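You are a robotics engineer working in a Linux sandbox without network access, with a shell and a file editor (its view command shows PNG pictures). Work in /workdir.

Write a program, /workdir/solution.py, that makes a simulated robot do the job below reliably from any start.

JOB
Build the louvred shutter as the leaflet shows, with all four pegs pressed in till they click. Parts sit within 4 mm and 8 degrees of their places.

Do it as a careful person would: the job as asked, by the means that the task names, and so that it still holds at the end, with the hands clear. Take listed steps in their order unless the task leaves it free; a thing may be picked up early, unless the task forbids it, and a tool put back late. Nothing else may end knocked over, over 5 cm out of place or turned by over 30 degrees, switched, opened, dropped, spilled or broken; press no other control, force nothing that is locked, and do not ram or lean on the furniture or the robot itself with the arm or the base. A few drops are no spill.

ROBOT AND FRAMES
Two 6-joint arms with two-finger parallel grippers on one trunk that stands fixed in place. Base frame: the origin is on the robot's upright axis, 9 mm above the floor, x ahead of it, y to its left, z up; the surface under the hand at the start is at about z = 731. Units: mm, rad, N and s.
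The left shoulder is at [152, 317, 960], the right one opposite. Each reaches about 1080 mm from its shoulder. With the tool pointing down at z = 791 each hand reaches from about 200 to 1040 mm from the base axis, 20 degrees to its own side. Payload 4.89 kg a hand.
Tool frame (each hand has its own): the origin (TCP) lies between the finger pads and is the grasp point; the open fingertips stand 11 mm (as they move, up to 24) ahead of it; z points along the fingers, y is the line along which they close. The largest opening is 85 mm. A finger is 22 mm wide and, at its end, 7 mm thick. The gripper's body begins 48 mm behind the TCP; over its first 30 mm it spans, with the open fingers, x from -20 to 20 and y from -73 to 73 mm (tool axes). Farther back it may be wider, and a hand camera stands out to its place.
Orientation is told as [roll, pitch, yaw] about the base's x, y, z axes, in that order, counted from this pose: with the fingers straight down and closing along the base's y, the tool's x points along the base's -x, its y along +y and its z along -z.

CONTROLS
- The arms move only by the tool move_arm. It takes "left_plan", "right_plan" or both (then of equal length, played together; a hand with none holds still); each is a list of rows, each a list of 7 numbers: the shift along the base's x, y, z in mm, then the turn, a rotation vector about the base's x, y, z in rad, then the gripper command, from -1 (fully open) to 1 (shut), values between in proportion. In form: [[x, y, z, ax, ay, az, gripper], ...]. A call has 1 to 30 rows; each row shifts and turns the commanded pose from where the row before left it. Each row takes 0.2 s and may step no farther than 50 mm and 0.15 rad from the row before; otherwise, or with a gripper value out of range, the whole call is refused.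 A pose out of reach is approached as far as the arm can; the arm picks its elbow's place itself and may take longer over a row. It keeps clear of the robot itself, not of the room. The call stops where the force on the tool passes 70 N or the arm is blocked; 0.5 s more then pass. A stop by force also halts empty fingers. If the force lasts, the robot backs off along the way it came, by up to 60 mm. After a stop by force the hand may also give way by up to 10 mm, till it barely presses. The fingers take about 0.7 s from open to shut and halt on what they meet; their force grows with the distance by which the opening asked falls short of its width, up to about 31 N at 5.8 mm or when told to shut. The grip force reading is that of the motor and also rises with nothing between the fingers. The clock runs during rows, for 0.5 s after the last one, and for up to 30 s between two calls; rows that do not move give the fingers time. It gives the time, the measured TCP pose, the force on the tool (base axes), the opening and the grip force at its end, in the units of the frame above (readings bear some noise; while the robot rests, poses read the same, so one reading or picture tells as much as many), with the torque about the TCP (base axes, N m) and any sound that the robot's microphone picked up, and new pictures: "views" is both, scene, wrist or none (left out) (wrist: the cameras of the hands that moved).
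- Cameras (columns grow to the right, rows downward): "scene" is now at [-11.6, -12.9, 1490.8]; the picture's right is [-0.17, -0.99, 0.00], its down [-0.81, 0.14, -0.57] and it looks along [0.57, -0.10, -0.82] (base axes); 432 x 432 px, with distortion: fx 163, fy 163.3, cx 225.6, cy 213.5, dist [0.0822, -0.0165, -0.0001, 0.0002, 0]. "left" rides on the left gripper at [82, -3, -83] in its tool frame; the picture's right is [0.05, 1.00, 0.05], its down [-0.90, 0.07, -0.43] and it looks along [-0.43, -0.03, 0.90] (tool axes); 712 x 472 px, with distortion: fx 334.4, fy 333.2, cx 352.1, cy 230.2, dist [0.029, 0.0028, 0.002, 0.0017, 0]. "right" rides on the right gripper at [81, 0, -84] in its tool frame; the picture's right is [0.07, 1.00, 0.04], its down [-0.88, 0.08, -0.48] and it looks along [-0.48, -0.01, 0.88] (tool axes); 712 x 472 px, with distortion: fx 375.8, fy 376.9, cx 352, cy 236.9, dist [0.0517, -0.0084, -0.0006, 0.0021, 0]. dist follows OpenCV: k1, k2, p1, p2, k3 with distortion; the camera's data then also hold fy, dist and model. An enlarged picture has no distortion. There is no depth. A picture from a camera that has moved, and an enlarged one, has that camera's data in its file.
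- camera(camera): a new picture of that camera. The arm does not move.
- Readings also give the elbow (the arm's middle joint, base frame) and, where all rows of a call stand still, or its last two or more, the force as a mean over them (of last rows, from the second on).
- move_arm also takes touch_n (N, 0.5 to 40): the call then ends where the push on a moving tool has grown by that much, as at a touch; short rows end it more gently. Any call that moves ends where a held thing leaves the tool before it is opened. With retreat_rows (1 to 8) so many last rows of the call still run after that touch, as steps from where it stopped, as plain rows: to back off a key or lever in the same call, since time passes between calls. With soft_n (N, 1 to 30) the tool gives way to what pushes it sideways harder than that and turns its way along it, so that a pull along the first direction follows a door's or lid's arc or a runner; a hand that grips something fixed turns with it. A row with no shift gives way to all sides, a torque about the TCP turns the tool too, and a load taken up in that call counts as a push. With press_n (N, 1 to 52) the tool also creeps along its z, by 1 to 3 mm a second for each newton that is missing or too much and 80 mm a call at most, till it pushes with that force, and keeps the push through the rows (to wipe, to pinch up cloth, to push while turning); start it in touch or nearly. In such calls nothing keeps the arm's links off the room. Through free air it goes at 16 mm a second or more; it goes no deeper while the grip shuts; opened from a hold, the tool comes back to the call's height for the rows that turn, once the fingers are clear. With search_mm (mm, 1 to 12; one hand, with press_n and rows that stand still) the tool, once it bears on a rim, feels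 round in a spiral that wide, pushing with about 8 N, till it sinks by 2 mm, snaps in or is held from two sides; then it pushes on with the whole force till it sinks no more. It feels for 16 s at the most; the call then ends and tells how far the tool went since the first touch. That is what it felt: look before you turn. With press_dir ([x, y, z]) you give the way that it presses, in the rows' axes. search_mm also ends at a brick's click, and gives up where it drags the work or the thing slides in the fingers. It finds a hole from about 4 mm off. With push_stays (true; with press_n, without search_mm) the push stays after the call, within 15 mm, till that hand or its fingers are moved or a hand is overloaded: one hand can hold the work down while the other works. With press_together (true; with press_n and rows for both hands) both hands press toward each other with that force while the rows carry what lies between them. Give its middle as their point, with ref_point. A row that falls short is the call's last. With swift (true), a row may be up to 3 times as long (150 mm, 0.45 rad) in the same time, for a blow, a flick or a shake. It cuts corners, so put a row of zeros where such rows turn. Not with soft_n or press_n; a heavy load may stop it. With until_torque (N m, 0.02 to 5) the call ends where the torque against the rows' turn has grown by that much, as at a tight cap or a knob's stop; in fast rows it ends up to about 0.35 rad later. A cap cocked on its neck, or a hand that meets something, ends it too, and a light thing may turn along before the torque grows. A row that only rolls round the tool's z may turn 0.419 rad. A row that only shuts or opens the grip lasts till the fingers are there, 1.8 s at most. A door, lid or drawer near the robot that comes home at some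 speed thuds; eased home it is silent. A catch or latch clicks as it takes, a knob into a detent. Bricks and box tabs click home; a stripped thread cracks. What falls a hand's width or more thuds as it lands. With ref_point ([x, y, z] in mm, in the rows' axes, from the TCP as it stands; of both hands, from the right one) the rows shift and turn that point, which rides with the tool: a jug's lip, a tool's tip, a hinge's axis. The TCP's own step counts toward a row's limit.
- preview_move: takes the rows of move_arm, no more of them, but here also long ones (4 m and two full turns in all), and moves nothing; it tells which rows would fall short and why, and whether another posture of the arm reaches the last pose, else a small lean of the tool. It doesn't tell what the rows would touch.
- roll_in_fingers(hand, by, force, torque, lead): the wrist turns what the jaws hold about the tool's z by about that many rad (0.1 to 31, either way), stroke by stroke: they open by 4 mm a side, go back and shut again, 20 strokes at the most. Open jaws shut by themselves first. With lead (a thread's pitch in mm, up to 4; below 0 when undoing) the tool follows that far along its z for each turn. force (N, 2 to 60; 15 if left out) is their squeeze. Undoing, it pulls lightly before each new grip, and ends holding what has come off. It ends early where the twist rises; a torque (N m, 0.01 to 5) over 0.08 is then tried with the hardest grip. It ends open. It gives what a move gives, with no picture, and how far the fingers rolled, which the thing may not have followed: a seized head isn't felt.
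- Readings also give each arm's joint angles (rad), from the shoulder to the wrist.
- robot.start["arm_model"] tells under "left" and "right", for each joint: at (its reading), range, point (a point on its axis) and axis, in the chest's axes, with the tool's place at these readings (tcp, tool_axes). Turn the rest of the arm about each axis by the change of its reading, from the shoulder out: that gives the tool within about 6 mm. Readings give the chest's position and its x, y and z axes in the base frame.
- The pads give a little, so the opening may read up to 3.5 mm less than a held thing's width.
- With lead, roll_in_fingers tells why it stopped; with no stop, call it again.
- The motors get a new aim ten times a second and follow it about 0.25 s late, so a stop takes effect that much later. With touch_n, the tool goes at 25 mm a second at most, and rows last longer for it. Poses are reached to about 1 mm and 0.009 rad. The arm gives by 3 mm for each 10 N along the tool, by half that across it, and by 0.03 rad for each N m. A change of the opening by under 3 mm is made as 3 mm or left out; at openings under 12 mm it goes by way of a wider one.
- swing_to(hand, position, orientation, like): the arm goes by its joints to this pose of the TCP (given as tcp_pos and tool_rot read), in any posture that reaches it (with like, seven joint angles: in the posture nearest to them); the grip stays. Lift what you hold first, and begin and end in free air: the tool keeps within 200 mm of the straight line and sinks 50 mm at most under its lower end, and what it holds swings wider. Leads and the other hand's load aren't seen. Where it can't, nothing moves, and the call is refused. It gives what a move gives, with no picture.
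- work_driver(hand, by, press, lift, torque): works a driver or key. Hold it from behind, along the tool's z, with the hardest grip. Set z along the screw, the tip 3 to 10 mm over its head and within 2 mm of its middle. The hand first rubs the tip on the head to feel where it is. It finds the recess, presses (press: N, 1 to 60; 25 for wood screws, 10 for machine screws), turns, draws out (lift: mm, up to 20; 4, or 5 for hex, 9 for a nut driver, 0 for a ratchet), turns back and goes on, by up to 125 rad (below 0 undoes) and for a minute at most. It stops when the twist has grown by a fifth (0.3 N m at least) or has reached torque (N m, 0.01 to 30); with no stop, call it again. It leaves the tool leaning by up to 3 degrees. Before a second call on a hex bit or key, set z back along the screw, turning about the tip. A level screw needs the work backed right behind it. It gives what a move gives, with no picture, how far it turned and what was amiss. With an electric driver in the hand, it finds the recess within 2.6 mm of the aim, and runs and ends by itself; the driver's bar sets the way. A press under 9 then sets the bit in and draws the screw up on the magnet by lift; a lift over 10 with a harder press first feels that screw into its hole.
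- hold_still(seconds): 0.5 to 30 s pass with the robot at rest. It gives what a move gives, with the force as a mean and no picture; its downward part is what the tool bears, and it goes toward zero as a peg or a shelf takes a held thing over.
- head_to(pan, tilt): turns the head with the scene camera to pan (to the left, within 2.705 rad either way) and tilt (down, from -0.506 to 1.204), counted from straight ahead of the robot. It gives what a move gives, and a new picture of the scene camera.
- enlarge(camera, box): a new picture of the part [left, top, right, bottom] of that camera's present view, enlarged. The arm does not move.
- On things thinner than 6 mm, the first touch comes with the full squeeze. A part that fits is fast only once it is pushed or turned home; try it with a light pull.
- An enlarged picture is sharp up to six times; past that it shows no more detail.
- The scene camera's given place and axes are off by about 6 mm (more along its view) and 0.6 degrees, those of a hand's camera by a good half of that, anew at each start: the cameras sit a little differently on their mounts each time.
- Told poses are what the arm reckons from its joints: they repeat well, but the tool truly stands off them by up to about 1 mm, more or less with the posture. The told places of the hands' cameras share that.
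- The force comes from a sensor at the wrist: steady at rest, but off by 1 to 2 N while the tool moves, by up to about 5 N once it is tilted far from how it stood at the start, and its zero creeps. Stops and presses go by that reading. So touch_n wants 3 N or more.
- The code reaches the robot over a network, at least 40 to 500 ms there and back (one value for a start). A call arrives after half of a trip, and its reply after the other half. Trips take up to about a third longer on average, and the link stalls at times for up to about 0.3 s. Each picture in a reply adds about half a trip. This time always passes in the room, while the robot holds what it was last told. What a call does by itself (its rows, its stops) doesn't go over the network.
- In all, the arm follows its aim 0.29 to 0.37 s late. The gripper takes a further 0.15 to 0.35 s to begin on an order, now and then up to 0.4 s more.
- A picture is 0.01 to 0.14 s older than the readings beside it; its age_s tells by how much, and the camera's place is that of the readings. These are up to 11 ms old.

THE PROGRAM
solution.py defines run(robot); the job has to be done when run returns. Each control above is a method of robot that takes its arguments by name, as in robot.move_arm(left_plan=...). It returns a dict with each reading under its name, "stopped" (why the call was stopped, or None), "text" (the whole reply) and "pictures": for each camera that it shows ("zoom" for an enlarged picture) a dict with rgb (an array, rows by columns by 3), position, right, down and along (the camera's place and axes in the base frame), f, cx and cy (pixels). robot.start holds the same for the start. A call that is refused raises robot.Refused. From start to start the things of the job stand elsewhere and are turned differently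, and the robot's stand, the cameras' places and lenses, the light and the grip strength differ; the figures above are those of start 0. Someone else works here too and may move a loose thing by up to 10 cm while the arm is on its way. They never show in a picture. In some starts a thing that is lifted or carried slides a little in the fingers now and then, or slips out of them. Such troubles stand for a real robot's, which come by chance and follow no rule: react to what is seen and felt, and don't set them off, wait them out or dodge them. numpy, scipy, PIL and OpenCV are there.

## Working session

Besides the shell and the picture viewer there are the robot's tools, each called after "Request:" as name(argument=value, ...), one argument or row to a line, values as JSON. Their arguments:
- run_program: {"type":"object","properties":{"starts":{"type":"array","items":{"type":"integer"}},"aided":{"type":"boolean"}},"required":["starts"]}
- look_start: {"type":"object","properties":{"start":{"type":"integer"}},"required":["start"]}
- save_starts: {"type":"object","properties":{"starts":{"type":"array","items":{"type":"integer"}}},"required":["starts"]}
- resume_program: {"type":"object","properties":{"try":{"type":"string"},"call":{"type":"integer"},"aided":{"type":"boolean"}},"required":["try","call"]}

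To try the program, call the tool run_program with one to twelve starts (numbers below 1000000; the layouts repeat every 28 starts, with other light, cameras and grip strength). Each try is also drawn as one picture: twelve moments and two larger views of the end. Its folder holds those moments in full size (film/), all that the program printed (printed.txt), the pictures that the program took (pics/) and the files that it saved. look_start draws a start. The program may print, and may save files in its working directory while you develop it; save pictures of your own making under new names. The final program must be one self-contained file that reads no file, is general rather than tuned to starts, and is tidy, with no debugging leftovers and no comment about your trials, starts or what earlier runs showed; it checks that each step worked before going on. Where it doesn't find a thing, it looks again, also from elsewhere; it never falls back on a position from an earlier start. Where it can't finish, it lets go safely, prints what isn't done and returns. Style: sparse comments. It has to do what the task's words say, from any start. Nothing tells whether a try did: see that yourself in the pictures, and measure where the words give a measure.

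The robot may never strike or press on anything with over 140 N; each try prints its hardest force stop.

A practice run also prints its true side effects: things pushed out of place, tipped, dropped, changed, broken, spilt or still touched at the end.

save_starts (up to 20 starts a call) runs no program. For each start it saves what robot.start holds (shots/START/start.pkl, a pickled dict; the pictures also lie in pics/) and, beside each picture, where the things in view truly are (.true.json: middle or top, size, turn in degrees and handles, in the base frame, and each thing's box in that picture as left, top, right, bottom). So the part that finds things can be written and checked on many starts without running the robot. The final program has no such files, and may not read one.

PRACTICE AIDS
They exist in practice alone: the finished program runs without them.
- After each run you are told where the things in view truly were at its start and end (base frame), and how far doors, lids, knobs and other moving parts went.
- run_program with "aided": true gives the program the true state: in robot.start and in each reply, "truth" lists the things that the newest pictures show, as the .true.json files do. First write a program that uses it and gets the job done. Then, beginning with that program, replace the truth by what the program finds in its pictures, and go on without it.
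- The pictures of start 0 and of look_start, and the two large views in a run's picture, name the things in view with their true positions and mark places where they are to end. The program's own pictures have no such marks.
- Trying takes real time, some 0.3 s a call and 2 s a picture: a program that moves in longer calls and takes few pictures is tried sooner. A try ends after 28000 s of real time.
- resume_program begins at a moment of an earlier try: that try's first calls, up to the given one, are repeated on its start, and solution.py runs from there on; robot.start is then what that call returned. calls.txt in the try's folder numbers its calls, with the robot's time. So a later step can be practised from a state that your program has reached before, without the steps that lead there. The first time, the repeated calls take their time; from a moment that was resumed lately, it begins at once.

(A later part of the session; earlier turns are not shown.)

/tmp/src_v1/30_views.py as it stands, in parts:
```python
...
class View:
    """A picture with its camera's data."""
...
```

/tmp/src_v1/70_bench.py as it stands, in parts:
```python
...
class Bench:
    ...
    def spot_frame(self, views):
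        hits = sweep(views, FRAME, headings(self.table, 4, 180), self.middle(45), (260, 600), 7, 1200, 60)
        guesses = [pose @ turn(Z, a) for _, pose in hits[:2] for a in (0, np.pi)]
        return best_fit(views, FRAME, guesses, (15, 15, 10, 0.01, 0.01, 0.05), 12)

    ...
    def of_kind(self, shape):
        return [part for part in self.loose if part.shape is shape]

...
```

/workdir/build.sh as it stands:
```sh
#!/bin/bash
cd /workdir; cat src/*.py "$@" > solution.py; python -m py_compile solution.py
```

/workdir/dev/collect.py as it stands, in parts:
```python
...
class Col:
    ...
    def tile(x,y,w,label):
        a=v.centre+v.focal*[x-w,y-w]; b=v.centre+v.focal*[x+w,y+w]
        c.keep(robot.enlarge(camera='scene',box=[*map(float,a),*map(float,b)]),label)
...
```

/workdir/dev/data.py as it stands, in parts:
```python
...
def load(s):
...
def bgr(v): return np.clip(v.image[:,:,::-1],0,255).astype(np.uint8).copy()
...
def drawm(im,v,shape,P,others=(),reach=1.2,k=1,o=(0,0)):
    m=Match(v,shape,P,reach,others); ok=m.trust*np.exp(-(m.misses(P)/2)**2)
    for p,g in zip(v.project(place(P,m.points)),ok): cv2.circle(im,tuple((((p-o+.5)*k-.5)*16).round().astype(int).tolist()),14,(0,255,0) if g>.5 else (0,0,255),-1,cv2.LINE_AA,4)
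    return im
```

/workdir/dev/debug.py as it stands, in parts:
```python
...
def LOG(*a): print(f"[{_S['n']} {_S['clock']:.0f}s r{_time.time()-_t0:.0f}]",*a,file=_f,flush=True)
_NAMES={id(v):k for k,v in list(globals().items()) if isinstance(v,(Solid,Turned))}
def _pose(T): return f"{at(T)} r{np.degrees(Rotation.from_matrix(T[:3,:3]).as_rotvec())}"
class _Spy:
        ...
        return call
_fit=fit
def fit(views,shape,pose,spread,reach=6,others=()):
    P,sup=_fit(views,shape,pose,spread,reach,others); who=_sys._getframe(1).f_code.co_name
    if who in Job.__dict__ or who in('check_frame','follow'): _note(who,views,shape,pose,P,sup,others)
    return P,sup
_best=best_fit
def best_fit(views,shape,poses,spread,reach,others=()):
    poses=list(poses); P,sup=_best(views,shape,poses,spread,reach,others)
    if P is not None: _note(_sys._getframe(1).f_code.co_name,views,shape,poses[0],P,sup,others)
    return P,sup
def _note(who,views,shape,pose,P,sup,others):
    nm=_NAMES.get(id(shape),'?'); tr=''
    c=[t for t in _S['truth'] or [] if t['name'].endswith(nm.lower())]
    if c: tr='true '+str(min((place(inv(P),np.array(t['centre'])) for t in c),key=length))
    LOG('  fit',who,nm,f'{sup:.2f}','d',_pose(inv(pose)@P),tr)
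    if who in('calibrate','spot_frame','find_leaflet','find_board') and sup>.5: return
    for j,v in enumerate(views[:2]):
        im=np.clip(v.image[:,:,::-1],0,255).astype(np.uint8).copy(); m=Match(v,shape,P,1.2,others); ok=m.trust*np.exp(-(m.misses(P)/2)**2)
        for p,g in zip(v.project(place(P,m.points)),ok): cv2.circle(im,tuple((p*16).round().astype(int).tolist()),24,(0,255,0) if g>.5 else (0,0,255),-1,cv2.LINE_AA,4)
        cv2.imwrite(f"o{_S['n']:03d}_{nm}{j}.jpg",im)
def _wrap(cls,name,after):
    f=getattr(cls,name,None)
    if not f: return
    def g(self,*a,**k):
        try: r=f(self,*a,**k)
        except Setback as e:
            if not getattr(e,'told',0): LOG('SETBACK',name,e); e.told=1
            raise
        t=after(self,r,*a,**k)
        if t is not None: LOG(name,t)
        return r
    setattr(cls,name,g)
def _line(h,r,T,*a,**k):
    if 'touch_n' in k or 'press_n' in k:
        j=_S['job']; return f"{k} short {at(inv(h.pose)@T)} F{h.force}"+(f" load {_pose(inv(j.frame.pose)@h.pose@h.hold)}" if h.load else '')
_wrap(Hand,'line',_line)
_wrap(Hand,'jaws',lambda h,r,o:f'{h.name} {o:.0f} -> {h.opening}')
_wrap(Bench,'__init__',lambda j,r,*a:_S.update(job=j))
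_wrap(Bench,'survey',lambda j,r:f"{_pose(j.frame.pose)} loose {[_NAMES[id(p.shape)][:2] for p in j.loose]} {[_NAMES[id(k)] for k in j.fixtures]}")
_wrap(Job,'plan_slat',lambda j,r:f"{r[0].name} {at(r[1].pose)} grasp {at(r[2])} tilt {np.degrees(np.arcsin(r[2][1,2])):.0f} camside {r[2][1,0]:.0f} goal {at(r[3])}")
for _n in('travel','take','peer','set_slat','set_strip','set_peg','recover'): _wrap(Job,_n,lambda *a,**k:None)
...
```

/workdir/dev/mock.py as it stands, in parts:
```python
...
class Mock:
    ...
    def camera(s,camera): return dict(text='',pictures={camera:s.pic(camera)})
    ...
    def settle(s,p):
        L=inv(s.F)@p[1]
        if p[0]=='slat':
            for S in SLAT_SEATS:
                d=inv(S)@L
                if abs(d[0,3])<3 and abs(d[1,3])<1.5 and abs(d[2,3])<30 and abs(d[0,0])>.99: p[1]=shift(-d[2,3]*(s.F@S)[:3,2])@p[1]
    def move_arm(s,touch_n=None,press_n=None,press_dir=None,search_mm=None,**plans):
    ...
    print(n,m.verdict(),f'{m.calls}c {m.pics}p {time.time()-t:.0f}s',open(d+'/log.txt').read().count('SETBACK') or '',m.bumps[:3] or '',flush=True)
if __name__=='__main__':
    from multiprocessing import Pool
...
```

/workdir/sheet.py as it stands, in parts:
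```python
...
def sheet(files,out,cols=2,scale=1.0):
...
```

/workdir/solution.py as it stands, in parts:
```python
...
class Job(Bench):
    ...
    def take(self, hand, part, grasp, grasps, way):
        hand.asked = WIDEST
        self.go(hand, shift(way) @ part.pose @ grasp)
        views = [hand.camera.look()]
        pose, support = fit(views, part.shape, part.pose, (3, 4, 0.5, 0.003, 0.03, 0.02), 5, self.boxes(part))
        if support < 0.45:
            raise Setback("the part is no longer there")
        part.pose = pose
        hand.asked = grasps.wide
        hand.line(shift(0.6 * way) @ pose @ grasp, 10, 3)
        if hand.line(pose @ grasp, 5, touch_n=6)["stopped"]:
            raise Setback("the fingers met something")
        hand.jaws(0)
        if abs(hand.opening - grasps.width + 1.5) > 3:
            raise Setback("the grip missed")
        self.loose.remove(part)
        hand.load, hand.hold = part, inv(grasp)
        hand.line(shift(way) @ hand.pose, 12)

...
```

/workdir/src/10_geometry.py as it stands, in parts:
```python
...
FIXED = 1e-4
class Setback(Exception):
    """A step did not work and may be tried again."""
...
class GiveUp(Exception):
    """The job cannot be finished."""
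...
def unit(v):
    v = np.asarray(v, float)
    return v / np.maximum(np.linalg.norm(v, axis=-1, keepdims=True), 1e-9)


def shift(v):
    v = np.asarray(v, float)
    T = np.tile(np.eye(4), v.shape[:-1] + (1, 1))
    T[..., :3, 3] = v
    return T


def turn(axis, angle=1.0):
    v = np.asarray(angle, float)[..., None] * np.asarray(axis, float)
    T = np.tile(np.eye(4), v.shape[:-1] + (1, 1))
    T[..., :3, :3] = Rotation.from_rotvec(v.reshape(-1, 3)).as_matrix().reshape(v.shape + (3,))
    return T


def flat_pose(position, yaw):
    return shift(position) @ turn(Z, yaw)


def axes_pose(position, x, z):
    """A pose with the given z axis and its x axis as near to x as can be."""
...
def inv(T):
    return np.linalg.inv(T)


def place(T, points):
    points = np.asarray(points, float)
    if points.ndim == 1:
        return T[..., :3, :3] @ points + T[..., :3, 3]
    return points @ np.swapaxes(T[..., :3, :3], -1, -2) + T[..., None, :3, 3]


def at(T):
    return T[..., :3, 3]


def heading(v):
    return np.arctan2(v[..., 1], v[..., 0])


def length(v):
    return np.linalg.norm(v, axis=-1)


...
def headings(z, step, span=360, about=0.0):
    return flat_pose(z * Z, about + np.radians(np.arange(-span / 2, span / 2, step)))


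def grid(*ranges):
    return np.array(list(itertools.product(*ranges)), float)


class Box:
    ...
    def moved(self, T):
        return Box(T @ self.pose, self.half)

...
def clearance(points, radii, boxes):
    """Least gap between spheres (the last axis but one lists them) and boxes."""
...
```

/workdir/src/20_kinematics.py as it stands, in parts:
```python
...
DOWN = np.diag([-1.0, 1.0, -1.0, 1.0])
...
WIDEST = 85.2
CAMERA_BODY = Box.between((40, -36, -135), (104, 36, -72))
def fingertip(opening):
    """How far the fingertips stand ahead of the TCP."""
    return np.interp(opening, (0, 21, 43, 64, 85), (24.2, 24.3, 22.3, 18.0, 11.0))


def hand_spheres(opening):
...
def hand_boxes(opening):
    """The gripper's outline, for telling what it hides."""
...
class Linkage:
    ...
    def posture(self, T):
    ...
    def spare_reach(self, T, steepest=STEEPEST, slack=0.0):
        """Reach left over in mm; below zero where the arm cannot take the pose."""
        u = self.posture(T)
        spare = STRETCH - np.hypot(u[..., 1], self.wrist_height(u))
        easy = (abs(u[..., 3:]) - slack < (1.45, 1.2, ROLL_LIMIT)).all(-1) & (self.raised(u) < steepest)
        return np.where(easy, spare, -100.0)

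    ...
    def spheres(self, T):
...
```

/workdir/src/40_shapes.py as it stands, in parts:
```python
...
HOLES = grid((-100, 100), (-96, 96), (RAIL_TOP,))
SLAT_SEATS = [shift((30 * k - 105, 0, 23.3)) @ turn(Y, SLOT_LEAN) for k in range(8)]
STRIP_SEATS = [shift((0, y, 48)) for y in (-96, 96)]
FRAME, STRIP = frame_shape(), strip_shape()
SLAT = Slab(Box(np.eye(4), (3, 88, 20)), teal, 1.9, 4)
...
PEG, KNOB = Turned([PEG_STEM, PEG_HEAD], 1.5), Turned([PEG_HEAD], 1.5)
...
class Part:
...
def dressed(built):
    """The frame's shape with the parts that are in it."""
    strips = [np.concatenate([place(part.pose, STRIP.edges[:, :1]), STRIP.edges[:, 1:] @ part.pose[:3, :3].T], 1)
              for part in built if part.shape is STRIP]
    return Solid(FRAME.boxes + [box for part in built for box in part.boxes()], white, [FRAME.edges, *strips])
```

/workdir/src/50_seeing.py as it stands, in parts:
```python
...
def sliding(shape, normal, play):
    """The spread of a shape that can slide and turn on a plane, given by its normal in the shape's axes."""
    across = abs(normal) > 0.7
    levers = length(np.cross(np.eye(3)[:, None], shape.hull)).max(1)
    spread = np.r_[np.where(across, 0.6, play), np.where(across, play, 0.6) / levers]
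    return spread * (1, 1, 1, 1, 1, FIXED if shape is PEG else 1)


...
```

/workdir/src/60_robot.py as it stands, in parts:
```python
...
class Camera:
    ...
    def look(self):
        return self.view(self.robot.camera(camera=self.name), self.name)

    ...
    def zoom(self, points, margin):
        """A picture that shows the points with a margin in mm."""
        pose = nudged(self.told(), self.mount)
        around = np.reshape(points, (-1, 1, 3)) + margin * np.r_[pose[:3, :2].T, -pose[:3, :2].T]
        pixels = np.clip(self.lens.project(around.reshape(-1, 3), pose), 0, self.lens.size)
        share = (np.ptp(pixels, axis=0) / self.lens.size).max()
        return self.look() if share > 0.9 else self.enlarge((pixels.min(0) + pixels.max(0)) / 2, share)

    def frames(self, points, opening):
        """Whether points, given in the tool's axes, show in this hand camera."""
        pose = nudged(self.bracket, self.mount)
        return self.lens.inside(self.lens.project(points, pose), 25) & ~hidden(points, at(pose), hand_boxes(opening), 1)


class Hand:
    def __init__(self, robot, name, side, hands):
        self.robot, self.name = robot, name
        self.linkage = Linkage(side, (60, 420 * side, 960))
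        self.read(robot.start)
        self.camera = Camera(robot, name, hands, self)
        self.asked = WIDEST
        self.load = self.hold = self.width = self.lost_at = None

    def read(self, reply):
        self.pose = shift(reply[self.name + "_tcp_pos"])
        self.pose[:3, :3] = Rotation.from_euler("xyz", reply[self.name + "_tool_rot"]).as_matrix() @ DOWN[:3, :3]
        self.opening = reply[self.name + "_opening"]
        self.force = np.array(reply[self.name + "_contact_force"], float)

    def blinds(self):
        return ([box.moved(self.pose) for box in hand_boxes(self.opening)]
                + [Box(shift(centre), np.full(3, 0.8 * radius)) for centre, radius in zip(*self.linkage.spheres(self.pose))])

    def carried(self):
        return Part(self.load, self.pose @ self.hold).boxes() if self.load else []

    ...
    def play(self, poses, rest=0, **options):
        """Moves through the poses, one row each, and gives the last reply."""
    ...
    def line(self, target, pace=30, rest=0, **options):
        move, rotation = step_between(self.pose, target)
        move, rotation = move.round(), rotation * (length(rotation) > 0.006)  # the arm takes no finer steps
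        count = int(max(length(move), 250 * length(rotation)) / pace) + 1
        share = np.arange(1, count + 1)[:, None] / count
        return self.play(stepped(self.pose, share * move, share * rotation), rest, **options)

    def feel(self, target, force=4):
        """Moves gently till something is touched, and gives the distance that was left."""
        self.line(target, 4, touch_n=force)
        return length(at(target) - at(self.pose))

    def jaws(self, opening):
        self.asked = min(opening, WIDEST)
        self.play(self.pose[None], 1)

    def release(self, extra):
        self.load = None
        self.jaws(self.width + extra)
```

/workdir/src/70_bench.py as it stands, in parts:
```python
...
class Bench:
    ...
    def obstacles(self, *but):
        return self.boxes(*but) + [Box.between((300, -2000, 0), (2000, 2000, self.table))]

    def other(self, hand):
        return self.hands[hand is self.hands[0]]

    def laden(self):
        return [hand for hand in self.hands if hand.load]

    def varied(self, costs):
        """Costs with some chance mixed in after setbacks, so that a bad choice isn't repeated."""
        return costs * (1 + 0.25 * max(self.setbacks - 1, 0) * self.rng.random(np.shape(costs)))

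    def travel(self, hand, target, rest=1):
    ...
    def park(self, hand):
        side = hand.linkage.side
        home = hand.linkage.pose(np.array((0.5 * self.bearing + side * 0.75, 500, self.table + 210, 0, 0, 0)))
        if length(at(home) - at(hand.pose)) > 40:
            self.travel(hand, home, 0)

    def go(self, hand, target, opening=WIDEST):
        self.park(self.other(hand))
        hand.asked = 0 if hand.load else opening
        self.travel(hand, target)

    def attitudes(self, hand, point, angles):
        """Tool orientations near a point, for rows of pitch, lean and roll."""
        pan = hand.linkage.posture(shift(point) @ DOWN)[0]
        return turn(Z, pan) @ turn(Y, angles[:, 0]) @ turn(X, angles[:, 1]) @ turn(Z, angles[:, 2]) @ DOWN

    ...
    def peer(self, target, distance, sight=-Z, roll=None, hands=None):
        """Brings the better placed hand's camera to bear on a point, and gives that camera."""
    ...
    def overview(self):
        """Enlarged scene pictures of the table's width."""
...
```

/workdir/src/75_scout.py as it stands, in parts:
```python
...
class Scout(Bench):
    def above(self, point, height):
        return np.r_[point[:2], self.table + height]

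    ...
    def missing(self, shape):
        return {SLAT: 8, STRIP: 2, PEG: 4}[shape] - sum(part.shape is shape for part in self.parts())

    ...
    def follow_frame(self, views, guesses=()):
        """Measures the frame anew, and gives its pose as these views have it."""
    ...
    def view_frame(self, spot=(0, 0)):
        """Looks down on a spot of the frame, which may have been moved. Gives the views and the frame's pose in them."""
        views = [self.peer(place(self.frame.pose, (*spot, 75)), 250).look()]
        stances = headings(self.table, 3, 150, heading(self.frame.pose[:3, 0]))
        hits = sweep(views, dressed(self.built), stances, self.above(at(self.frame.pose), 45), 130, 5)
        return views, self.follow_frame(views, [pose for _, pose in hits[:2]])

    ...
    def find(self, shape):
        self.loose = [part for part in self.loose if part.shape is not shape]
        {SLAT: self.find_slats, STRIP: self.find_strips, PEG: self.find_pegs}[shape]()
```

```bash
cd /workdir && cat > src/80_job.py <<'E'
# ------------------------------------------------------------------- grasps

def pinches(face, width, tilts, offsets, depths, sides=(1,)):
    """Tool poses, costs and widths for gripping, across its x, a face that looks along its z."""
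    tilt, offset, depth, side = grid(np.radians(tilts), offsets, depths, sides).T
    advance = (depth - 11 * abs(np.sin(tilt))) / np.cos(tilt) - fingertip(width)
    poses = face @ shift(np.outer(offset, Y)) @ turn(X, tilt) @ turn(Z, side * np.pi / 2) @ DOWN @ shift(np.outer(advance, Z))
    return poses, (offset / 45) ** 2 + 2.5 * (1 - depth / depths[0]), np.full(len(poses), width)


def upward(poses):
    """The steepest way that runs along the pads."""
    closing = poses[..., :3, 1]
    return 60 * unit(Z - closing[..., 2:] * closing)


class Kind:
    """How a kind of part is gripped and brought home.

    It goes in with a grip as wide as the first grasps; the others only serve to hand it over. Shorts are the
    distances from its seat at which it may be let go, and marks are points by which its place in the hand shows.
    """

    def __init__(self, name, shape, seats, flips, grasps, shorts, hover, marks):
        self.name, self.shape, self.seats, self.flips = name, shape, seats, flips
        self.grasps, self.costs, self.widths = map(np.concatenate, zip(*grasps))
        self.width = self.widths[0]
        self.shorts, self.hover, self.marks = np.array(shorts), hover, marks


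HALF_TURNS = turn(np.array((0 * Z, X, Y, Z)), np.pi)
SLATS = Kind("slat", SLAT, SLAT_SEATS, HALF_TURNS,
             [pinches(shift(20 * Z), 6, range(-50, 51, 10), (-50, -35, -20, 0, 20, 35, 50), (22, 13)),
              pinches(axes_pose(3 * X, Z, X), 40, (-40, -20, 0, 20, 40), (-70, -45, -20, 20, 45, 70), (8, 5, 3.5))],
             shorts=(1.5, 10, 18, 26, 31), hover=55, marks=((0, -88, 20), (0, 88, 20)))
STRIPS = Kind("strip", STRIP, STRIP_SEATS, HALF_TURNS,
              [pinches(axes_pose(6 * Z, Y, Z), 40, range(-40, 41, 10), range(-60, 61, 15), (7, 4.5)),
               pinches(axes_pose(20 * Y, Z, Y), 12, (-40, -20, 0, 20, 40), (-70, -45, -20, 20, 45, 70), (22, 13))],
              shorts=(0, 1, 2, 3), hover=14, marks=((-100, 0, 6), (100, 0, 6)))
PEGS = Kind("peg", PEG, shift(HOLES + 7 * Z), headings(0, 15),
            [pinches(axes_pose(21 * Z, Y, Z), 16, range(-50, 51, 10), (0,), (14, 12)),
             pinches(axes_pose((8, 0, 11.5), -Y, X), 16, range(25, 70, 5), (0,), (14.5, 12.5), (-1, 1)),
             pinches(axes_pose((4, 0, -12), -Y, X), 8, (-40, -20, 0, 20), (0,), (10.5, 8.5), (-1, 1))],
            shorts=(6, 12, 15), hover=31, marks=((0, 0, -19), (0, 0, 19)))
PRESS_TILTS = np.radians(np.arange(-50, 51, 10))
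PRESSES = shift(19 * Z) @ turn(Y, PRESS_TILTS) @ DOWN @ shift(np.outer(10.5 * np.sign(PRESS_TILTS), X) - fingertip(0) * Z)
SLIDES = np.array([shift((x, 0, 15 + z)) @ turn(Y, a) @ shift(-15 * Z) for x, z, a in grid((-8, 0, 8), (0, 7), (-0.3, -0.15, 0, 0.15, 0.3))])
HANDOVER = 25


# ---------------------------------------------------------------------- job

class Job(Scout):
    def effort(self, hand, poses, ways, opening, boxes):
        """The cost of working at each pose and leaving it by its way; infinite where that can't be done."""
        stages = np.array([shift(share * ways) @ poses for share in (0, 0.15, 0.4, 1)])
        reach = hand.linkage.spare_reach(stages).min(0)
        gap = np.where(reach > 0, 60.0, 0.0)
        for stage in stages:
            free = gap > 0
            if free.any():
                gap[free] = np.minimum(gap[free], hand.gap(stage[free], opening, boxes))
        return np.where(gap > 0, 4 * (1 + poses[..., 2, 2]) + 1 / (abs(gap) + 1) + 15 / (abs(reach) + 8), np.inf)

    def taking(self, hand, kind, part):
        """The cost of picking a part up, by flip and grasp."""
        poses = part.pose @ kind.flips[:, None] @ kind.grasps
        costs = np.empty(poses.shape[:2])
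        for width in set(kind.widths):
            some = poses[:, kind.widths == width]
            costs[:, kind.widths == width] = self.effort(hand, some, upward(some), width + 6, self.obstacles(part))
        return costs + kind.costs

    def homing(self, hand, kind, seat, grasps):
        """For each grasp: the least cost of bringing the part to a seat, and where to let go, in the seat's axes."""
        goals = (shift(np.outer(kind.shorts, Z))[:, None] @ kind.flips).reshape(-1, 4, 4)
        seat = self.frame.pose @ seat
        costs = self.effort(hand, seat @ goals[:, None] @ grasps, 55 * seat[:3, 2], kind.width + 7, self.obstacles())
        costs = self.varied(costs + goals[:, 2, 3:] / 20)
        return costs.min(0), goals[costs.argmin(0)]

    def prospects(self, hand, kind, seat):
        """For each grasp: the cost of going on to a seat, by way of the other hand if need be."""
        marks, fitting = place(inv(kind.grasps), kind.marks), kind.widths == kind.width
        blind = ~(hand.camera.frames(marks, kind.width) & (marks[..., 0] > -30)).any(1)
        costs = np.full(len(blind), float(HANDOVER))
        costs[fitting] = np.minimum(self.homing(hand, kind, seat, kind.grasps[fitting])[0] + 3 * blind[fitting], 1.2 * HANDOVER)
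        return costs

    def in_the_way(self, part):
        """Whether a part lies on the frame or on other parts."""
        return (abs(at(inv(self.frame.pose) @ part.pose))[:2] < (180, 140)).all() or part.pose[2, 3] > self.table + 40

    def plan_pick(self, kind, seats):
        """Shares the parts among the open seats, and gives hand, part and grasp for the first."""
        parts = self.of_kind(kind.shape)
        if not parts:
            raise Setback(f"no {kind.name} was found")
        taking = self.varied(np.array([[self.taking(hand, kind, part) for part in parts] for hand in self.hands]))
        onward = np.array([[self.prospects(hand, kind, seat) for seat in seats[:len(parts)]] for hand in self.hands])
        table = np.minimum((onward[:, :, None] + taking.min(2)[:, None]).min((0, 3)), 100)
        table[0] = np.where(table[0] < 100, table[0] - [200 * self.in_the_way(part) for part in parts], 1000)
        p = linear_sum_assignment(table)[1][0]
        costs = taking[:, p] + onward[:, :1]
        h, flip, grasp = np.unravel_index(costs.argmin(), costs.shape)
        if np.isinf(costs.min()):
            raise Setback(f"no {kind.name} can be gripped")
        parts[p].pose = parts[p].pose @ kind.flips[flip]
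        return self.hands[h], parts[p], grasp

    def close_views(self, camera, shape, pose):
        return [camera.zoom(at(pose), 45) if shape is PEG else camera.look()]

    def roomy_opening(self, hand, poses, openings, boxes):
        return next((o for o in openings if o <= WIDEST and hand.gap(poses, min(o + 4, WIDEST), boxes).min() > 0), openings[-1])

    def grip(self, hand, part, grasp, width, way, boxes):
        target = part.pose @ grasp
        hand.asked = self.roomy_opening(hand, shift(np.outer((0, 0.1, 0.3, 0.6), way)) @ target, width + np.array((18, 12, 6)), boxes)
        hand.line(shift(0.55 * way) @ target, 10, 3)
        left = hand.feel(target, 5)
        if left > 3.5:
            raise Setback("the fingers met something")
        if hand.touched:
            hand.line(shift(1.5 * unit(way)) @ hand.pose)
        hand.jaws(0)
        if not -3.5 < hand.opening - width < 2:
            hand.jaws(max(width, hand.opening) + 6)
            raise Setback("the grip missed")
        hand.load, hand.hold, hand.width, hand.lost_at = part.shape, inv(hand.pose) @ part.pose, width, None
        hand.hold[1, 3] = 0

    def pick(self, kind, seats):
        hand, part, g = self.plan_pick(kind, seats)
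        grasp, width, boxes = kind.grasps[g], kind.widths[g], self.obstacles(part)
        way = upward(part.pose @ grasp)
        stand_off = shift(way) @ part.pose @ grasp
        self.go(hand, stand_off, self.roomy_opening(hand, stand_off[None], (WIDEST, width + 30, width + 6), boxes))
        views = self.close_views(hand.camera, kind.shape, part.pose)
        part.pose, support = fit(views, kind.shape, part.pose, sliding(kind.shape, part.pose[2, :3], 3), 5, self.boxes(part))
        if support < 0.4:
            raise Setback(f"the {kind.name} is not where it was")
        hand.way_out = way
        self.grip(hand, part, grasp, width, way, boxes)
        self.loose.remove(part)
        hand.back_out()
        return hand

    def check_hold(self, hand, views):
        """Measures how the part sits in the fingers."""
        spread, others = sliding(hand.load, hand.hold[1, :3], 4), self.boxes()
        pose, support = fit(views, hand.load, hand.pose @ hand.hold, spread, 5, others)
        slid, better = best_fit(views, hand.load, hand.pose @ SLIDES @ hand.hold, spread, 5, others)
        if max(support, better) < 0.3:
            raise Setback("the part does not show in the fingers")
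        hand.hold = inv(hand.pose) @ (slid if better > support + 0.06 else pose)

    def plan_handover(self, giver, kind, seat):
        """Gives the part's pose, and flip and grasp for the other hand."""
        taker, backs = self.other(giver), shift(np.outer((0, -15, -35, -60), Z))
        grasps = (kind.flips[:, None] @ kind.grasps).reshape(-1, 4, 4)
        widths = np.tile(kind.widths, len(kind.flips))
        costs = np.tile(kind.costs + self.prospects(taker, kind, seat), len(kind.flips))
        body = [box.moved(inv(giver.hold) @ back) for box in (*hand_boxes(giver.width + 8), CAMERA_BODY) for back in backs[::2]]
        for width in set(widths):
            points, radii = hand_spheres(width + 12)
            room = clearance(place(grasps[widths == width] @ backs[:, None], points), radii, body).min(0)
            costs[widths == width] += np.where(room > 3, 15 / np.maximum(room, 1), np.inf)
        costs[(widths == giver.width) & (widths != kind.width)] = np.inf
        best = np.argsort(costs)[:80]
        angles = grid(np.arange(-0.9, 0.7, 0.3), giver.linkage.side * np.arange(-1.0, -0.3, 0.2), np.arange(-2.8, 2.9, 0.35))
        spots = [np.array((x, y, self.table + z)) for x in (650, 780) for y in (-250, 0, 250) for z in (130, 200)]
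        poses = np.concatenate([self.attitudes(giver, spot, angles) @ giver.hold for spot in spots])
        poses[:, :3, 3] = np.repeat(spots, len(angles), 0)
        poses = poses[giver.linkage.spare_reach(poses @ inv(giver.hold) @ backs[::3, None]).min(0) > 5]
        gives, takes = poses @ inv(giver.hold), poses[:, None] @ grasps[best]
        total = costs[best] + (4 * (1 + gives[:, 2, 2]) ** 2 + poses[:, 2, 3] / 70)[:, None] + 4 * (1 + takes[..., 2, 2]) ** 2
        total += 2 * taker.linkage.side * takes[..., 1, 2] + [[self.in_the_way(Part(None, shift(at(pose) * (1, 1, 0))))] for pose in poses]
        total[taker.linkage.spare_reach(takes @ backs[::3, None, None]).min(0) < 5] = np.inf
        for i, j in zip(*np.unravel_index(np.argsort(total, None)[:600], total.shape)):
            boxes = self.obstacles() + giver.arm_boxes(gives[i])
            if np.isfinite(total[i, j]) and min(giver.gap(gives[i] @ backs, giver.width, self.obstacles(), True).min(),
                                                taker.gap(takes[i, j] @ backs, widths[best[j]] + 18, boxes).min()) > 15:
                return poses[i], *divmod(best[j], len(kind.grasps))
        raise Setback(f"the {kind.name} can't be handed over")

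    def hand_over(self, giver, kind, seat):
        taker = self.other(giver)
        pose, flip, g = self.plan_handover(giver, kind, seat)
        self.go(giver, pose @ inv(giver.hold))
        giver.hold = giver.hold @ kind.flips[flip]
        target = giver.pose @ giver.hold @ kind.grasps[g]
        way = -60 * target[:3, 2]
        taker.asked = kind.widths[g] + 18
        self.travel(taker, shift(way) @ target)
        self.check_hold(giver, [view for hand in self.hands for view in self.close_views(hand.camera, kind.shape, pose)])
        taker.way_out = way
        self.grip(taker, Part(kind.shape, giver.pose @ giver.hold), kind.grasps[g], kind.widths[g], way, giver.blinds())
        taker.way_out, giver.way_out = None, -60 * giver.pose[:3, 2]
        giver.release(10)
        giver.back_out()
        return taker

    def ease_in(self, hand, seat, goal, end, brink, bite, aside):
        """Leads a part that barely fits between two stops in by one end, sets that to its stop and lowers the other."""
        flip = shift(-at(goal)) @ goal @ inv(hand.hold)

        def leaning(lead, along, short):
            return seat @ shift(along * lead + aside + short * Z) @ turn(np.cross(Z, lead), bite / length(end)) @ flip

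        def merit(lead):
            return min(hand.linkage.spare_reach(leaning(lead, -3, brink)), 5) + lead @ flip[:3, 0]

        lead = max((unit(end), -unit(end)), key=merit)
        hand.line(leaning(lead, -3, brink + bite + 5), 10)
        steps = (leaning(lead, -3, brink), leaning(lead, 1.2, brink), seat @ shift(0.5 * lead + aside + max(brink - bite - 1, goal[2, 3]) * Z) @ flip)
        return all(hand.feel(step) < 4 for step in steps) and hand.feel(seat @ goal @ inv(hand.hold)) < 5

    def insert(self, hand, kind, seat, goal):
        """Says whether the part went in."""
        if kind is PEGS:
            hand.line(seat @ shift(kind.hover * Z - at(goal)) @ goal @ inv(hand.hold), 10)
            return hand.feel(seat @ goal @ inv(hand.hold)) + goal[2, 3] < 18
        if kind is STRIPS:
            inward = -np.sign(at(inv(self.frame.pose) @ seat)[1]) * Y
            return self.ease_in(hand, seat, goal, 135 * X, 4.5, 4.5, 2 * inward)
        if not self.ease_in(hand, seat, goal, 88 * Y, 44.5, 6, 0 * X):
            return False
        self.check_hold(hand, [hand.camera.look()])
        return place(inv(seat) @ hand.pose @ hand.hold, (-88 * Y, 88 * Y))[:, 2].max() < 38

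    def hole_over(self, seat, views, frame):
        """A peg's seat, shifted to where the views show the strip's hole."""
        strip = min((part for part in self.built if part.shape is STRIP), key=lambda part: length(at(part.pose) - at(seat)))
        others = self.boxes(strip) + [box for hand in self.hands for box in hand.carried()]
        pose, support = fit(views, STRIP, frame @ strip.pose, sliding(STRIP, Z, 1), 2.5, others)
        hole = place(inv(frame) @ pose if support > 0.3 else strip.pose, seat[0, 3] * X)
        return shift(hole + Z)

    def bring(self, kind, seats):
        hand = self.laden()[0] if self.laden() else self.pick(kind, seats)
        for passes in range(4):
            self.check_hold(hand, self.close_views(hand.camera, kind.shape, hand.pose @ hand.hold))
            (cost,), (goal,) = self.homing(hand, kind, seats[0], inv(hand.hold)[None])
            if np.isfinite(cost) and hand.width == kind.width:
                break
            if passes == 3:
                raise Setback(f"the {kind.name}'s place is out of reach")
            hand = self.hand_over(hand, kind, seats[0])
        self.go(hand, self.frame.pose @ seats[0] @ shift(kind.hover * Z - at(goal)) @ goal @ inv(hand.hold) @ shift(-20 * Z))
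        views = self.close_views(hand.camera, kind.shape, hand.pose @ hand.hold)
        self.check_hold(hand, views)
        frame = self.follow_frame([hand.camera.look()] if kind is PEGS else views)
        seat = frame @ (self.hole_over(seats[0], views, frame) if kind is PEGS else seats[0])
        hand.way_out = 55 * seat[:3, 2]
        if not self.insert(hand, kind, seat, goal):
            raise Setback(f"the {kind.name} did not go in")
        hand.release(7)
        hand.back_out()

    def sitting(self, kind, seat):
        """The pose, in the frame's axes, of the part that a look shows in a seat, or None."""
        views, frame = self.view_frame(at(seat)[:2] * 0.8)
        if kind is PEGS:
            views = self.close_views(self.peer(place(frame @ seat, 15 * Z), 220, (0.6, 0, -1)), PEG, frame @ seat)
            guesses, spread = seat @ shift(np.outer(range(0, 19, 3), Z)), (1.5, 1.5, 4, 0.05, 0.05, FIXED)
        else:
            guesses, spread = seat[None], (0.5, FIXED, 4, 0.05, 0.01, 0.005) if kind is SLATS else (2, 2, 1, 0.03, 0.01, 0.02)
        pose, support = best_fit(views, kind.shape, frame @ guesses, spread, 4, self.boxes())
        pose = inv(frame) @ pose
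        off = place(pose, kind.marks) - place(seat, kind.marks)
        near = length(off[:, :2]).max() < 5 if kind is PEGS else length(off).max() < (3 if kind is SLATS else 2)
        return pose if near and support > 0.4 else None

    def press(self, peg):
        """Pushes a peg that stands in its hole home with the shut fingertips."""
        home = self.frame.pose @ shift(np.r_[place(peg, 15 * Z)[:2], PEGS.seats[0, 2, 3]])
        poses = (home @ PEGS.flips[:, None] @ PRESSES).reshape(-1, 4, 4)
        costs = self.varied(np.array([self.effort(hand, poses, 40 * Z, 0, self.obstacles())
                                      + 0.1 * abs(hand.linkage.posture(poses)[:, 5]) + length(at(hand.pose) - at(home)) / 5000
                                      for hand in self.hands]))
        if np.isinf(costs.min()):
            raise Setback("the peg's head is out of reach")
        h, k = np.unravel_index(costs.argmin(), costs.shape)
        hand = self.hands[h]
        self.go(hand, shift(35 * Z) @ poses[k], 0)
        hand.way_out = 40 * Z
        hand.feel(shift(-3 * Z) @ poses[k])
        if not hand.touched:
            raise Setback("the fingers missed the peg")
        reply = hand.play(hand.pose[None], 14, press_n=52, press_dir=[0, 0, -1])
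        hand.line(shift(20 * Z) @ hand.pose, 5)
        hand.feel(shift(-3 * Z) @ poses[k])
        hand.back_out()

    def regroup(self):
        for hand in self.hands:
            if not hand.load and hand.asked == 0 and hand.opening > 1:
                hand.jaws(hand.opening + 8)
            hand.back_out()
        try:
            self.view_frame()
        except Setback:
            pose, support = self.spot_frame(self.overview())
            if support > 0.35:
                self.frame.pose = flat_pose(self.above(at(pose), 0), heading(pose[:3, 0] * (pose[:3, 0] @ self.frame.pose[:3, 0])))
            self.view_frame()

    def fill(self, kind, seats):
        """Gets a part into the first of the open seats."""
        pose = None
        if self.setbacks:
            self.regroup()
            pose = None if self.laden() else self.sitting(kind, seats[0])
        if pose is None:
            if not self.laden() and (self.setbacks or self.missing(kind.shape) or len(seats) == len(kind.seats)):
                self.find(kind.shape)
            self.bring(kind, seats)
            pose = self.sitting(kind, seats[0])
        if pose is None:
            raise Setback(f"the {kind.name} does not sit in its place")
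        if kind is PEGS:
            self.press(pose)
        self.built.append(Part(kind.shape, pose if kind is STRIPS else seats[0]))

    def persist(self, step, *args):
        for self.setbacks in range(10):
            try:
                return step(*args)
            except (Setback, self.robot.Refused) as setback:
                reason = str(setback)
        raise GiveUp(reason)

    def withdraw(self):
        """Sets down whatever is still held and takes the hands away."""
        for hand in self.hands:
            hand.back_out()
            if hand.load:
                top = hand.pose
                hand.feel(shift((self.table - hand.pose[2, 3]) * Z) @ top)
                hand.way_out = at(top) - at(hand.pose)
                hand.release(10)
                hand.back_out()
        for hand in self.hands:
            self.park(hand)


def run(robot):
    job = Job(robot)
    try:
        job.persist(job.survey)
        for kind in (SLATS, STRIPS, PEGS):
            for k in range(len(kind.seats)):
                job.persist(job.fill, kind, kind.seats[k:])
    except GiveUp as reason:
        left = [f"{len(kind.seats) - sum(part.shape is kind.shape for part in job.built)} of {len(kind.seats)} {kind.name}s"
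                for kind in (SLATS, STRIPS, PEGS)]
        print(f"Not done: {', '.join(left)} ({reason}).")
    try:
        job.persist(job.withdraw)
    except GiveUp as reason:
        print(f"The hands are not clear ({reason}).")
E
python - <<'E'
def sub(f,a,b,n=1):
    s=open(f).read(); assert a in s,(f,a); open(f,'w').write(s.replace(a,b,n))
f='src/60_robot.py'
sub(f,'self.load = self.hold = self.width = self.lost_at = None','self.touched = False\n        self.load = self.hold = self.width = self.lost_at = self.way_out = None')
sub(f,'''    def blinds(self):
        return ([box.moved(self.pose) for box in hand_boxes(self.opening)]
                + [Box(shift(centre), np.full(3, 0.8 * radius)) for centre, radius in zip(*self.linkage.spheres(self.pose))])
''','''    def arm_boxes(self, pose):
        return [Box(shift(centre), np.full(3, 0.8 * radius)) for centre, radius in zip(*self.linkage.spheres(pose))]

    def blinds(self):
        return [box.moved(self.pose) for box in hand_boxes(self.opening)] + self.arm_boxes(self.pose)
''')
sub(f,'''        self.line(target, 4, touch_n=force)
''','''        self.touched = bool(self.line(target, 4, touch_n=force)["stopped"])
''')
sub(f,'''        self.jaws(self.width + extra)
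''','''        self.jaws(self.width + extra)

    def back_out(self):
        way, self.way_out = self.way_out, None
        if way is not None:
            self.line(shift(way) @ self.pose, 12)
''')
f='dev/debug.py'
s=open(f).read()
a=s.index('_fit=fit'); 
s=s[:a]+'''_fit=fit
_WHO=set(Job.__dict__)|set(Scout.__dict__)
def fit(views,shape,pose,spread,reach=6,others=()):
    P,sup=_fit(views,shape,pose,spread,reach,others); who=_sys._getframe(1).f_code.co_name
    if who in _WHO and not who.startswith('spot_'): _note(who,views,shape,pose,P,sup,others); _S['sup']=sup; _S['P0']=pose
    return P,sup
_best=best_fit
def best_fit(views,shape,poses,spread,reach,others=()):
    poses=list(poses); P,sup=_best(views,shape,poses,spread,reach,others); who=_sys._getframe(1).f_code.co_name
    if who=='check_hold':
        if sup>_S['sup']+.04: _note('SLID',views,shape,_S['P0'],P,sup,others)
    elif P is not None: _note(who,views,shape,poses[0],P,sup,others)
    return P,sup
def _pack(v): return dict(v.__dict__,image=cv2.imencode('.jpg',v.image.astype(np.uint8),[1,97,cv2.IMWRITE_JPEG_SAMPLING_FACTOR,0x111111])[1].tobytes(),blinds=[(b.pose,b.half) for b in v.blinds])
def _note(who,views,shape,pose,P,sup,others):
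    nm=_NAMES.get(id(shape),'WORK'); tr=''
    c=[t for t in _S['truth'] or [] if t['name'].endswith(nm.lower())]
    if c: tr='true '+str(min((place(inv(P),np.array(t['centre'])) for t in c),key=length))
    if who in('calibrate','spot_frame','find_leaflet','find_board') and sup>.5: return
    LOG('  fit',who,nm,f'{sup:.2f}','d',_pose(inv(pose)@P),tr); j=_S['job']
    _pickle.dump(dict(who=who,shape=nm,views=[_pack(v) for v in views],pose=pose,P=P,sup=sup,others=[(b.pose,b.half) for b in others],truth=_S['truth'],table=j.table,
        parts=[(_NAMES[id(p.shape)],p.pose) for p in j.parts()],built=[(_NAMES[id(p.shape)],p.pose) for p in j.built],hands=[(h.pose,h.opening,h.hold if h.load else None) for h in j.hands]),open(f"f{_S['n']:03d}_{who}.pkl",'wb'))
def _wrap(cls,name,after):
    f=getattr(cls,name,None)
    if not f: return
    def g(self,*a,**k):
        try: r=f(self,*a,**k)
        except (Setback,_S['Refused']) as e:
            if not getattr(e,'told',0): LOG('SETBACK' if not isinstance(e,OutOfSight) else 'unseen',name,e); e.told=1
            raise
        t=after(self,r,*a,**k)
        if t is not None: LOG(name,t)
        return r
    setattr(cls,name,g)
def _feel(h,r,T,*a,**k):
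    j=_S['job']; return f"left {at(T)-at(h.pose)} F{h.force}"+(f" load {at(inv(j.frame.pose)@h.pose@h.hold)}" if h.load else '')
def _tilt(T): return f'tilt {np.degrees(np.arccos(-T[2,2])):.0f} cam {T[:3,0]}'
_wrap(Hand,'feel',_feel)
_wrap(Hand,'play',lambda h,r,*a,**k:f"PRESS {at(h.pose)} F{h.force} op {h.opening} "+str({q:r[q] for q in r if not q.startswith(('left','right','chest','head','text','truth','pictures','clock'))}) if 'press_n' in k else None)
_wrap(Hand,'jaws',lambda h,r,o:f'{h.name} {o:.0f} -> {h.opening} at {at(h.pose)} {_tilt(h.pose)}')
_wrap(Bench,'__init__',lambda j,r,*a:_S.update(job=j))
_wrap(Job,'survey',lambda j,r:f"{_pose(j.frame.pose)} loose {[_NAMES[id(p.shape)][:2] for p in j.loose]} {[_NAMES[id(k)] for k in j.fixtures]}")
_wrap(Job,'find',lambda j,r,sh:f"{_NAMES[id(sh)]} missing {j.missing(sh)} "+' '.join(str(at(p.pose).round().astype(int)) for p in j.of_kind(sh)))
_wrap(Job,'plan_pick',lambda j,r,kind,seats:f"{r[0].name} {at(r[1].pose)} grasp {r[2]} {at(kind.grasps[r[2]])} w{kind.widths[r[2]]} {_tilt(r[1].pose@kind.grasps[r[2]])}")
_wrap(Job,'plan_handover',lambda j,r,*a:f"{_pose(r[0])} {r[1:]}")
_wrap(Job,'fill',lambda j,r,kind,seats:f"DONE {kind.name} {len(kind.seats)-len(seats)+1}")
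for _n in('travel','grip','peer','pick','bring','regroup','withdraw'): _wrap(Job,_n,lambda *a,**k:None)
_run=run
def run(robot):
    _S['Refused']=robot.Refused
    try: _run(_Spy(robot))
    except Exception: LOG(_tb.format_exc()); print('EXC',_tb.format_exc()[-150:])
    LOG('end')
'''
open(f,'w').write(s)
sub('dev/mock.py','abs(d[2,3])<30','abs(d[2,3])<34')
E
cat > dev/show.py <<'E'
"""show.py out.png scale pkl... : overlays of dumped fits"""
import sys; sys.path.insert(0,'/workdir/dev')
from data import *
def unpack(f):
    d=pickle.load(open(f,'rb')); vs=[]
    for p in d['views']:
        v=View.__new__(View); v.__dict__.update(p); v.image=cv2.imdecode(np.frombuffer(p['image'],np.uint8),1).astype(np.float32); v.blinds=[Box(*b) for b in p['blinds']]; vs.append(v)
    d['views']=vs; d['others']=[Box(*b) for b in d['others']]
    for k in('parts','built'): d[k]=[Part(globals()[n],P) for n,P in d[k]]
    d['name']=d['shape']; d['shape']=globals().get(d['shape']) or dressed(d['built'])
    return d
if __name__=='__main__':
    ims=[]
    for f in sys.argv[3:]:
        d=unpack(f)
        for v in d['views']:
            im=bgr(v)
            try: drawm(im,v,d['shape'],d['P'],d['others'])
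            except Exception as e: print(e)
            cv2.putText(im,f[-28:]+f" {d['sup']:.2f}",(5,18),0,.55,(0,255,255),2); ims.append(im)
    sheet(ims,sys.argv[1],2 if len(ims)<5 else 3,float(sys.argv[2]))
E
./build.sh dev/debug.py; export OMP_NUM_THREADS=1 OPENBLAS_NUM_THREADS=1; timeout 560 python dev/mock.py 0 23; tail -30 /tmp/mock/0/log.txt | cut -c1-200
```

```text
Not done: 0 of 8 slats, 1 of 2 strips, 4 of 4 pegs (no strip can be gripped).
23 (8, 1, 0) 269c 184p 146s 14 
Not done: 1 of 8 slats, 2 of 2 strips, 4 of 4 pegs (no slat can be gripped).
0 (7, 0, 0) 317c 224p 210s 15 
[482 776s r178]   fit follow_frame WORK 0.91 d [0. 0. 0.] r[ 0. -0.  0.] 
[482 776s r178]   fit sitting SLAT 0.00 d [0. 0. 0.] r[-0. -0.  0.] 
[491 788s r183]   fit find_board RACK 0.39 d [171.  -38.1   0.2] r[-0.   0.  87.9] 
[491 788s r183] find SLAT missing 0 [738 -69 773]
[491 788s r183] SETBACK plan_pick no slat can be gripped
[493 789s r184]   fit follow_frame WORK 0.94 d [-0. -0. -0.] r[0. 0. 0.] 
[495 792s r185]   fit follow_frame WORK 0.88 d [-0.   0.   0.1] r[-0.  0. -0.] 
[495 792s r185]   fit sitting SLAT 0.00 d [ 0. -0. -0.] r[ 0. -0. -0.] 
[504 804s r191] find SLAT missing 0 [753 -11 773]
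[504 804s r191] SETBACK plan_pick no slat can be gripped
[506 806s r192]   fit follow_frame WORK 0.91 d [ 0. -0. -0.] r[-0. -0.  0.] 
[508 808s r193]   fit follow_frame WORK 0.88 d [-0.  0. -0.] r[-0.  0. -0.] 
[508 808s r193]   fit sitting SLAT 0.00 d [0. 0. 0.] r[-0.  0. -0.] 
[515 819s r197]   fit find_board RACK 0.48 d [-6.9  2.1 -0. ] r[ 0.  -0.   4.5] 
[515 819s r197] find SLAT missing 0 [ 718 -233  773]
[515 819s r198] plan_pick right [ 718.4 -233.3  773.1] grasp 75 [  0.  -20.   31.2] w6 tilt 0 cam [-1.   0.2 -0. ]
[517 823s r198]   fit pick SLAT 0.11 d [-1.3 -2.  -0.1] r[-0.1 -0.2 -0.1] 
[517 823s r198] SETBACK pick the slat is not where it was
[519 825s r198]   fit follow_frame WORK 0.92 d [ 0.  -0.1 -0. ] r[-0. -0.  0.] 
[521 828s r199]   fit follow_frame WORK 0.91 d [-0.   0.1 -0. ] r[ 0.  0. -0.] 
[521 828s r199]   fit sitting SLAT 0.00 d [0. 0. 0.] r[-0. -0.  0.] 
[528 837s r203]   fit find_board RACK 0.49 d [-4.3  3.4  0.2] r[0.  0.  1.9] 
[528 837s r204] find SLAT missing 0 [741 -36 773]
[528 837s r204] SETBACK plan_pick no slat can be gripped
[530 838s r205]   fit follow_frame WORK 0.94 d [ 0. -0.  0.] r[-0.  0.  0.] 
[532 841s r205]   fit follow_frame WORK 0.89 d [0. 0. 0.] r[ 0. -0. -0.] 
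[532 841s r205]   fit sitting SLAT 0.00 d [-0. -0.  0.] r[ 0. -0.  0.] 
[539 850s r210] find SLAT missing 0 [750  -8 773]
[539 850s r210] SETBACK plan_pick no slat can be gripped
[540 854s r210] end
```

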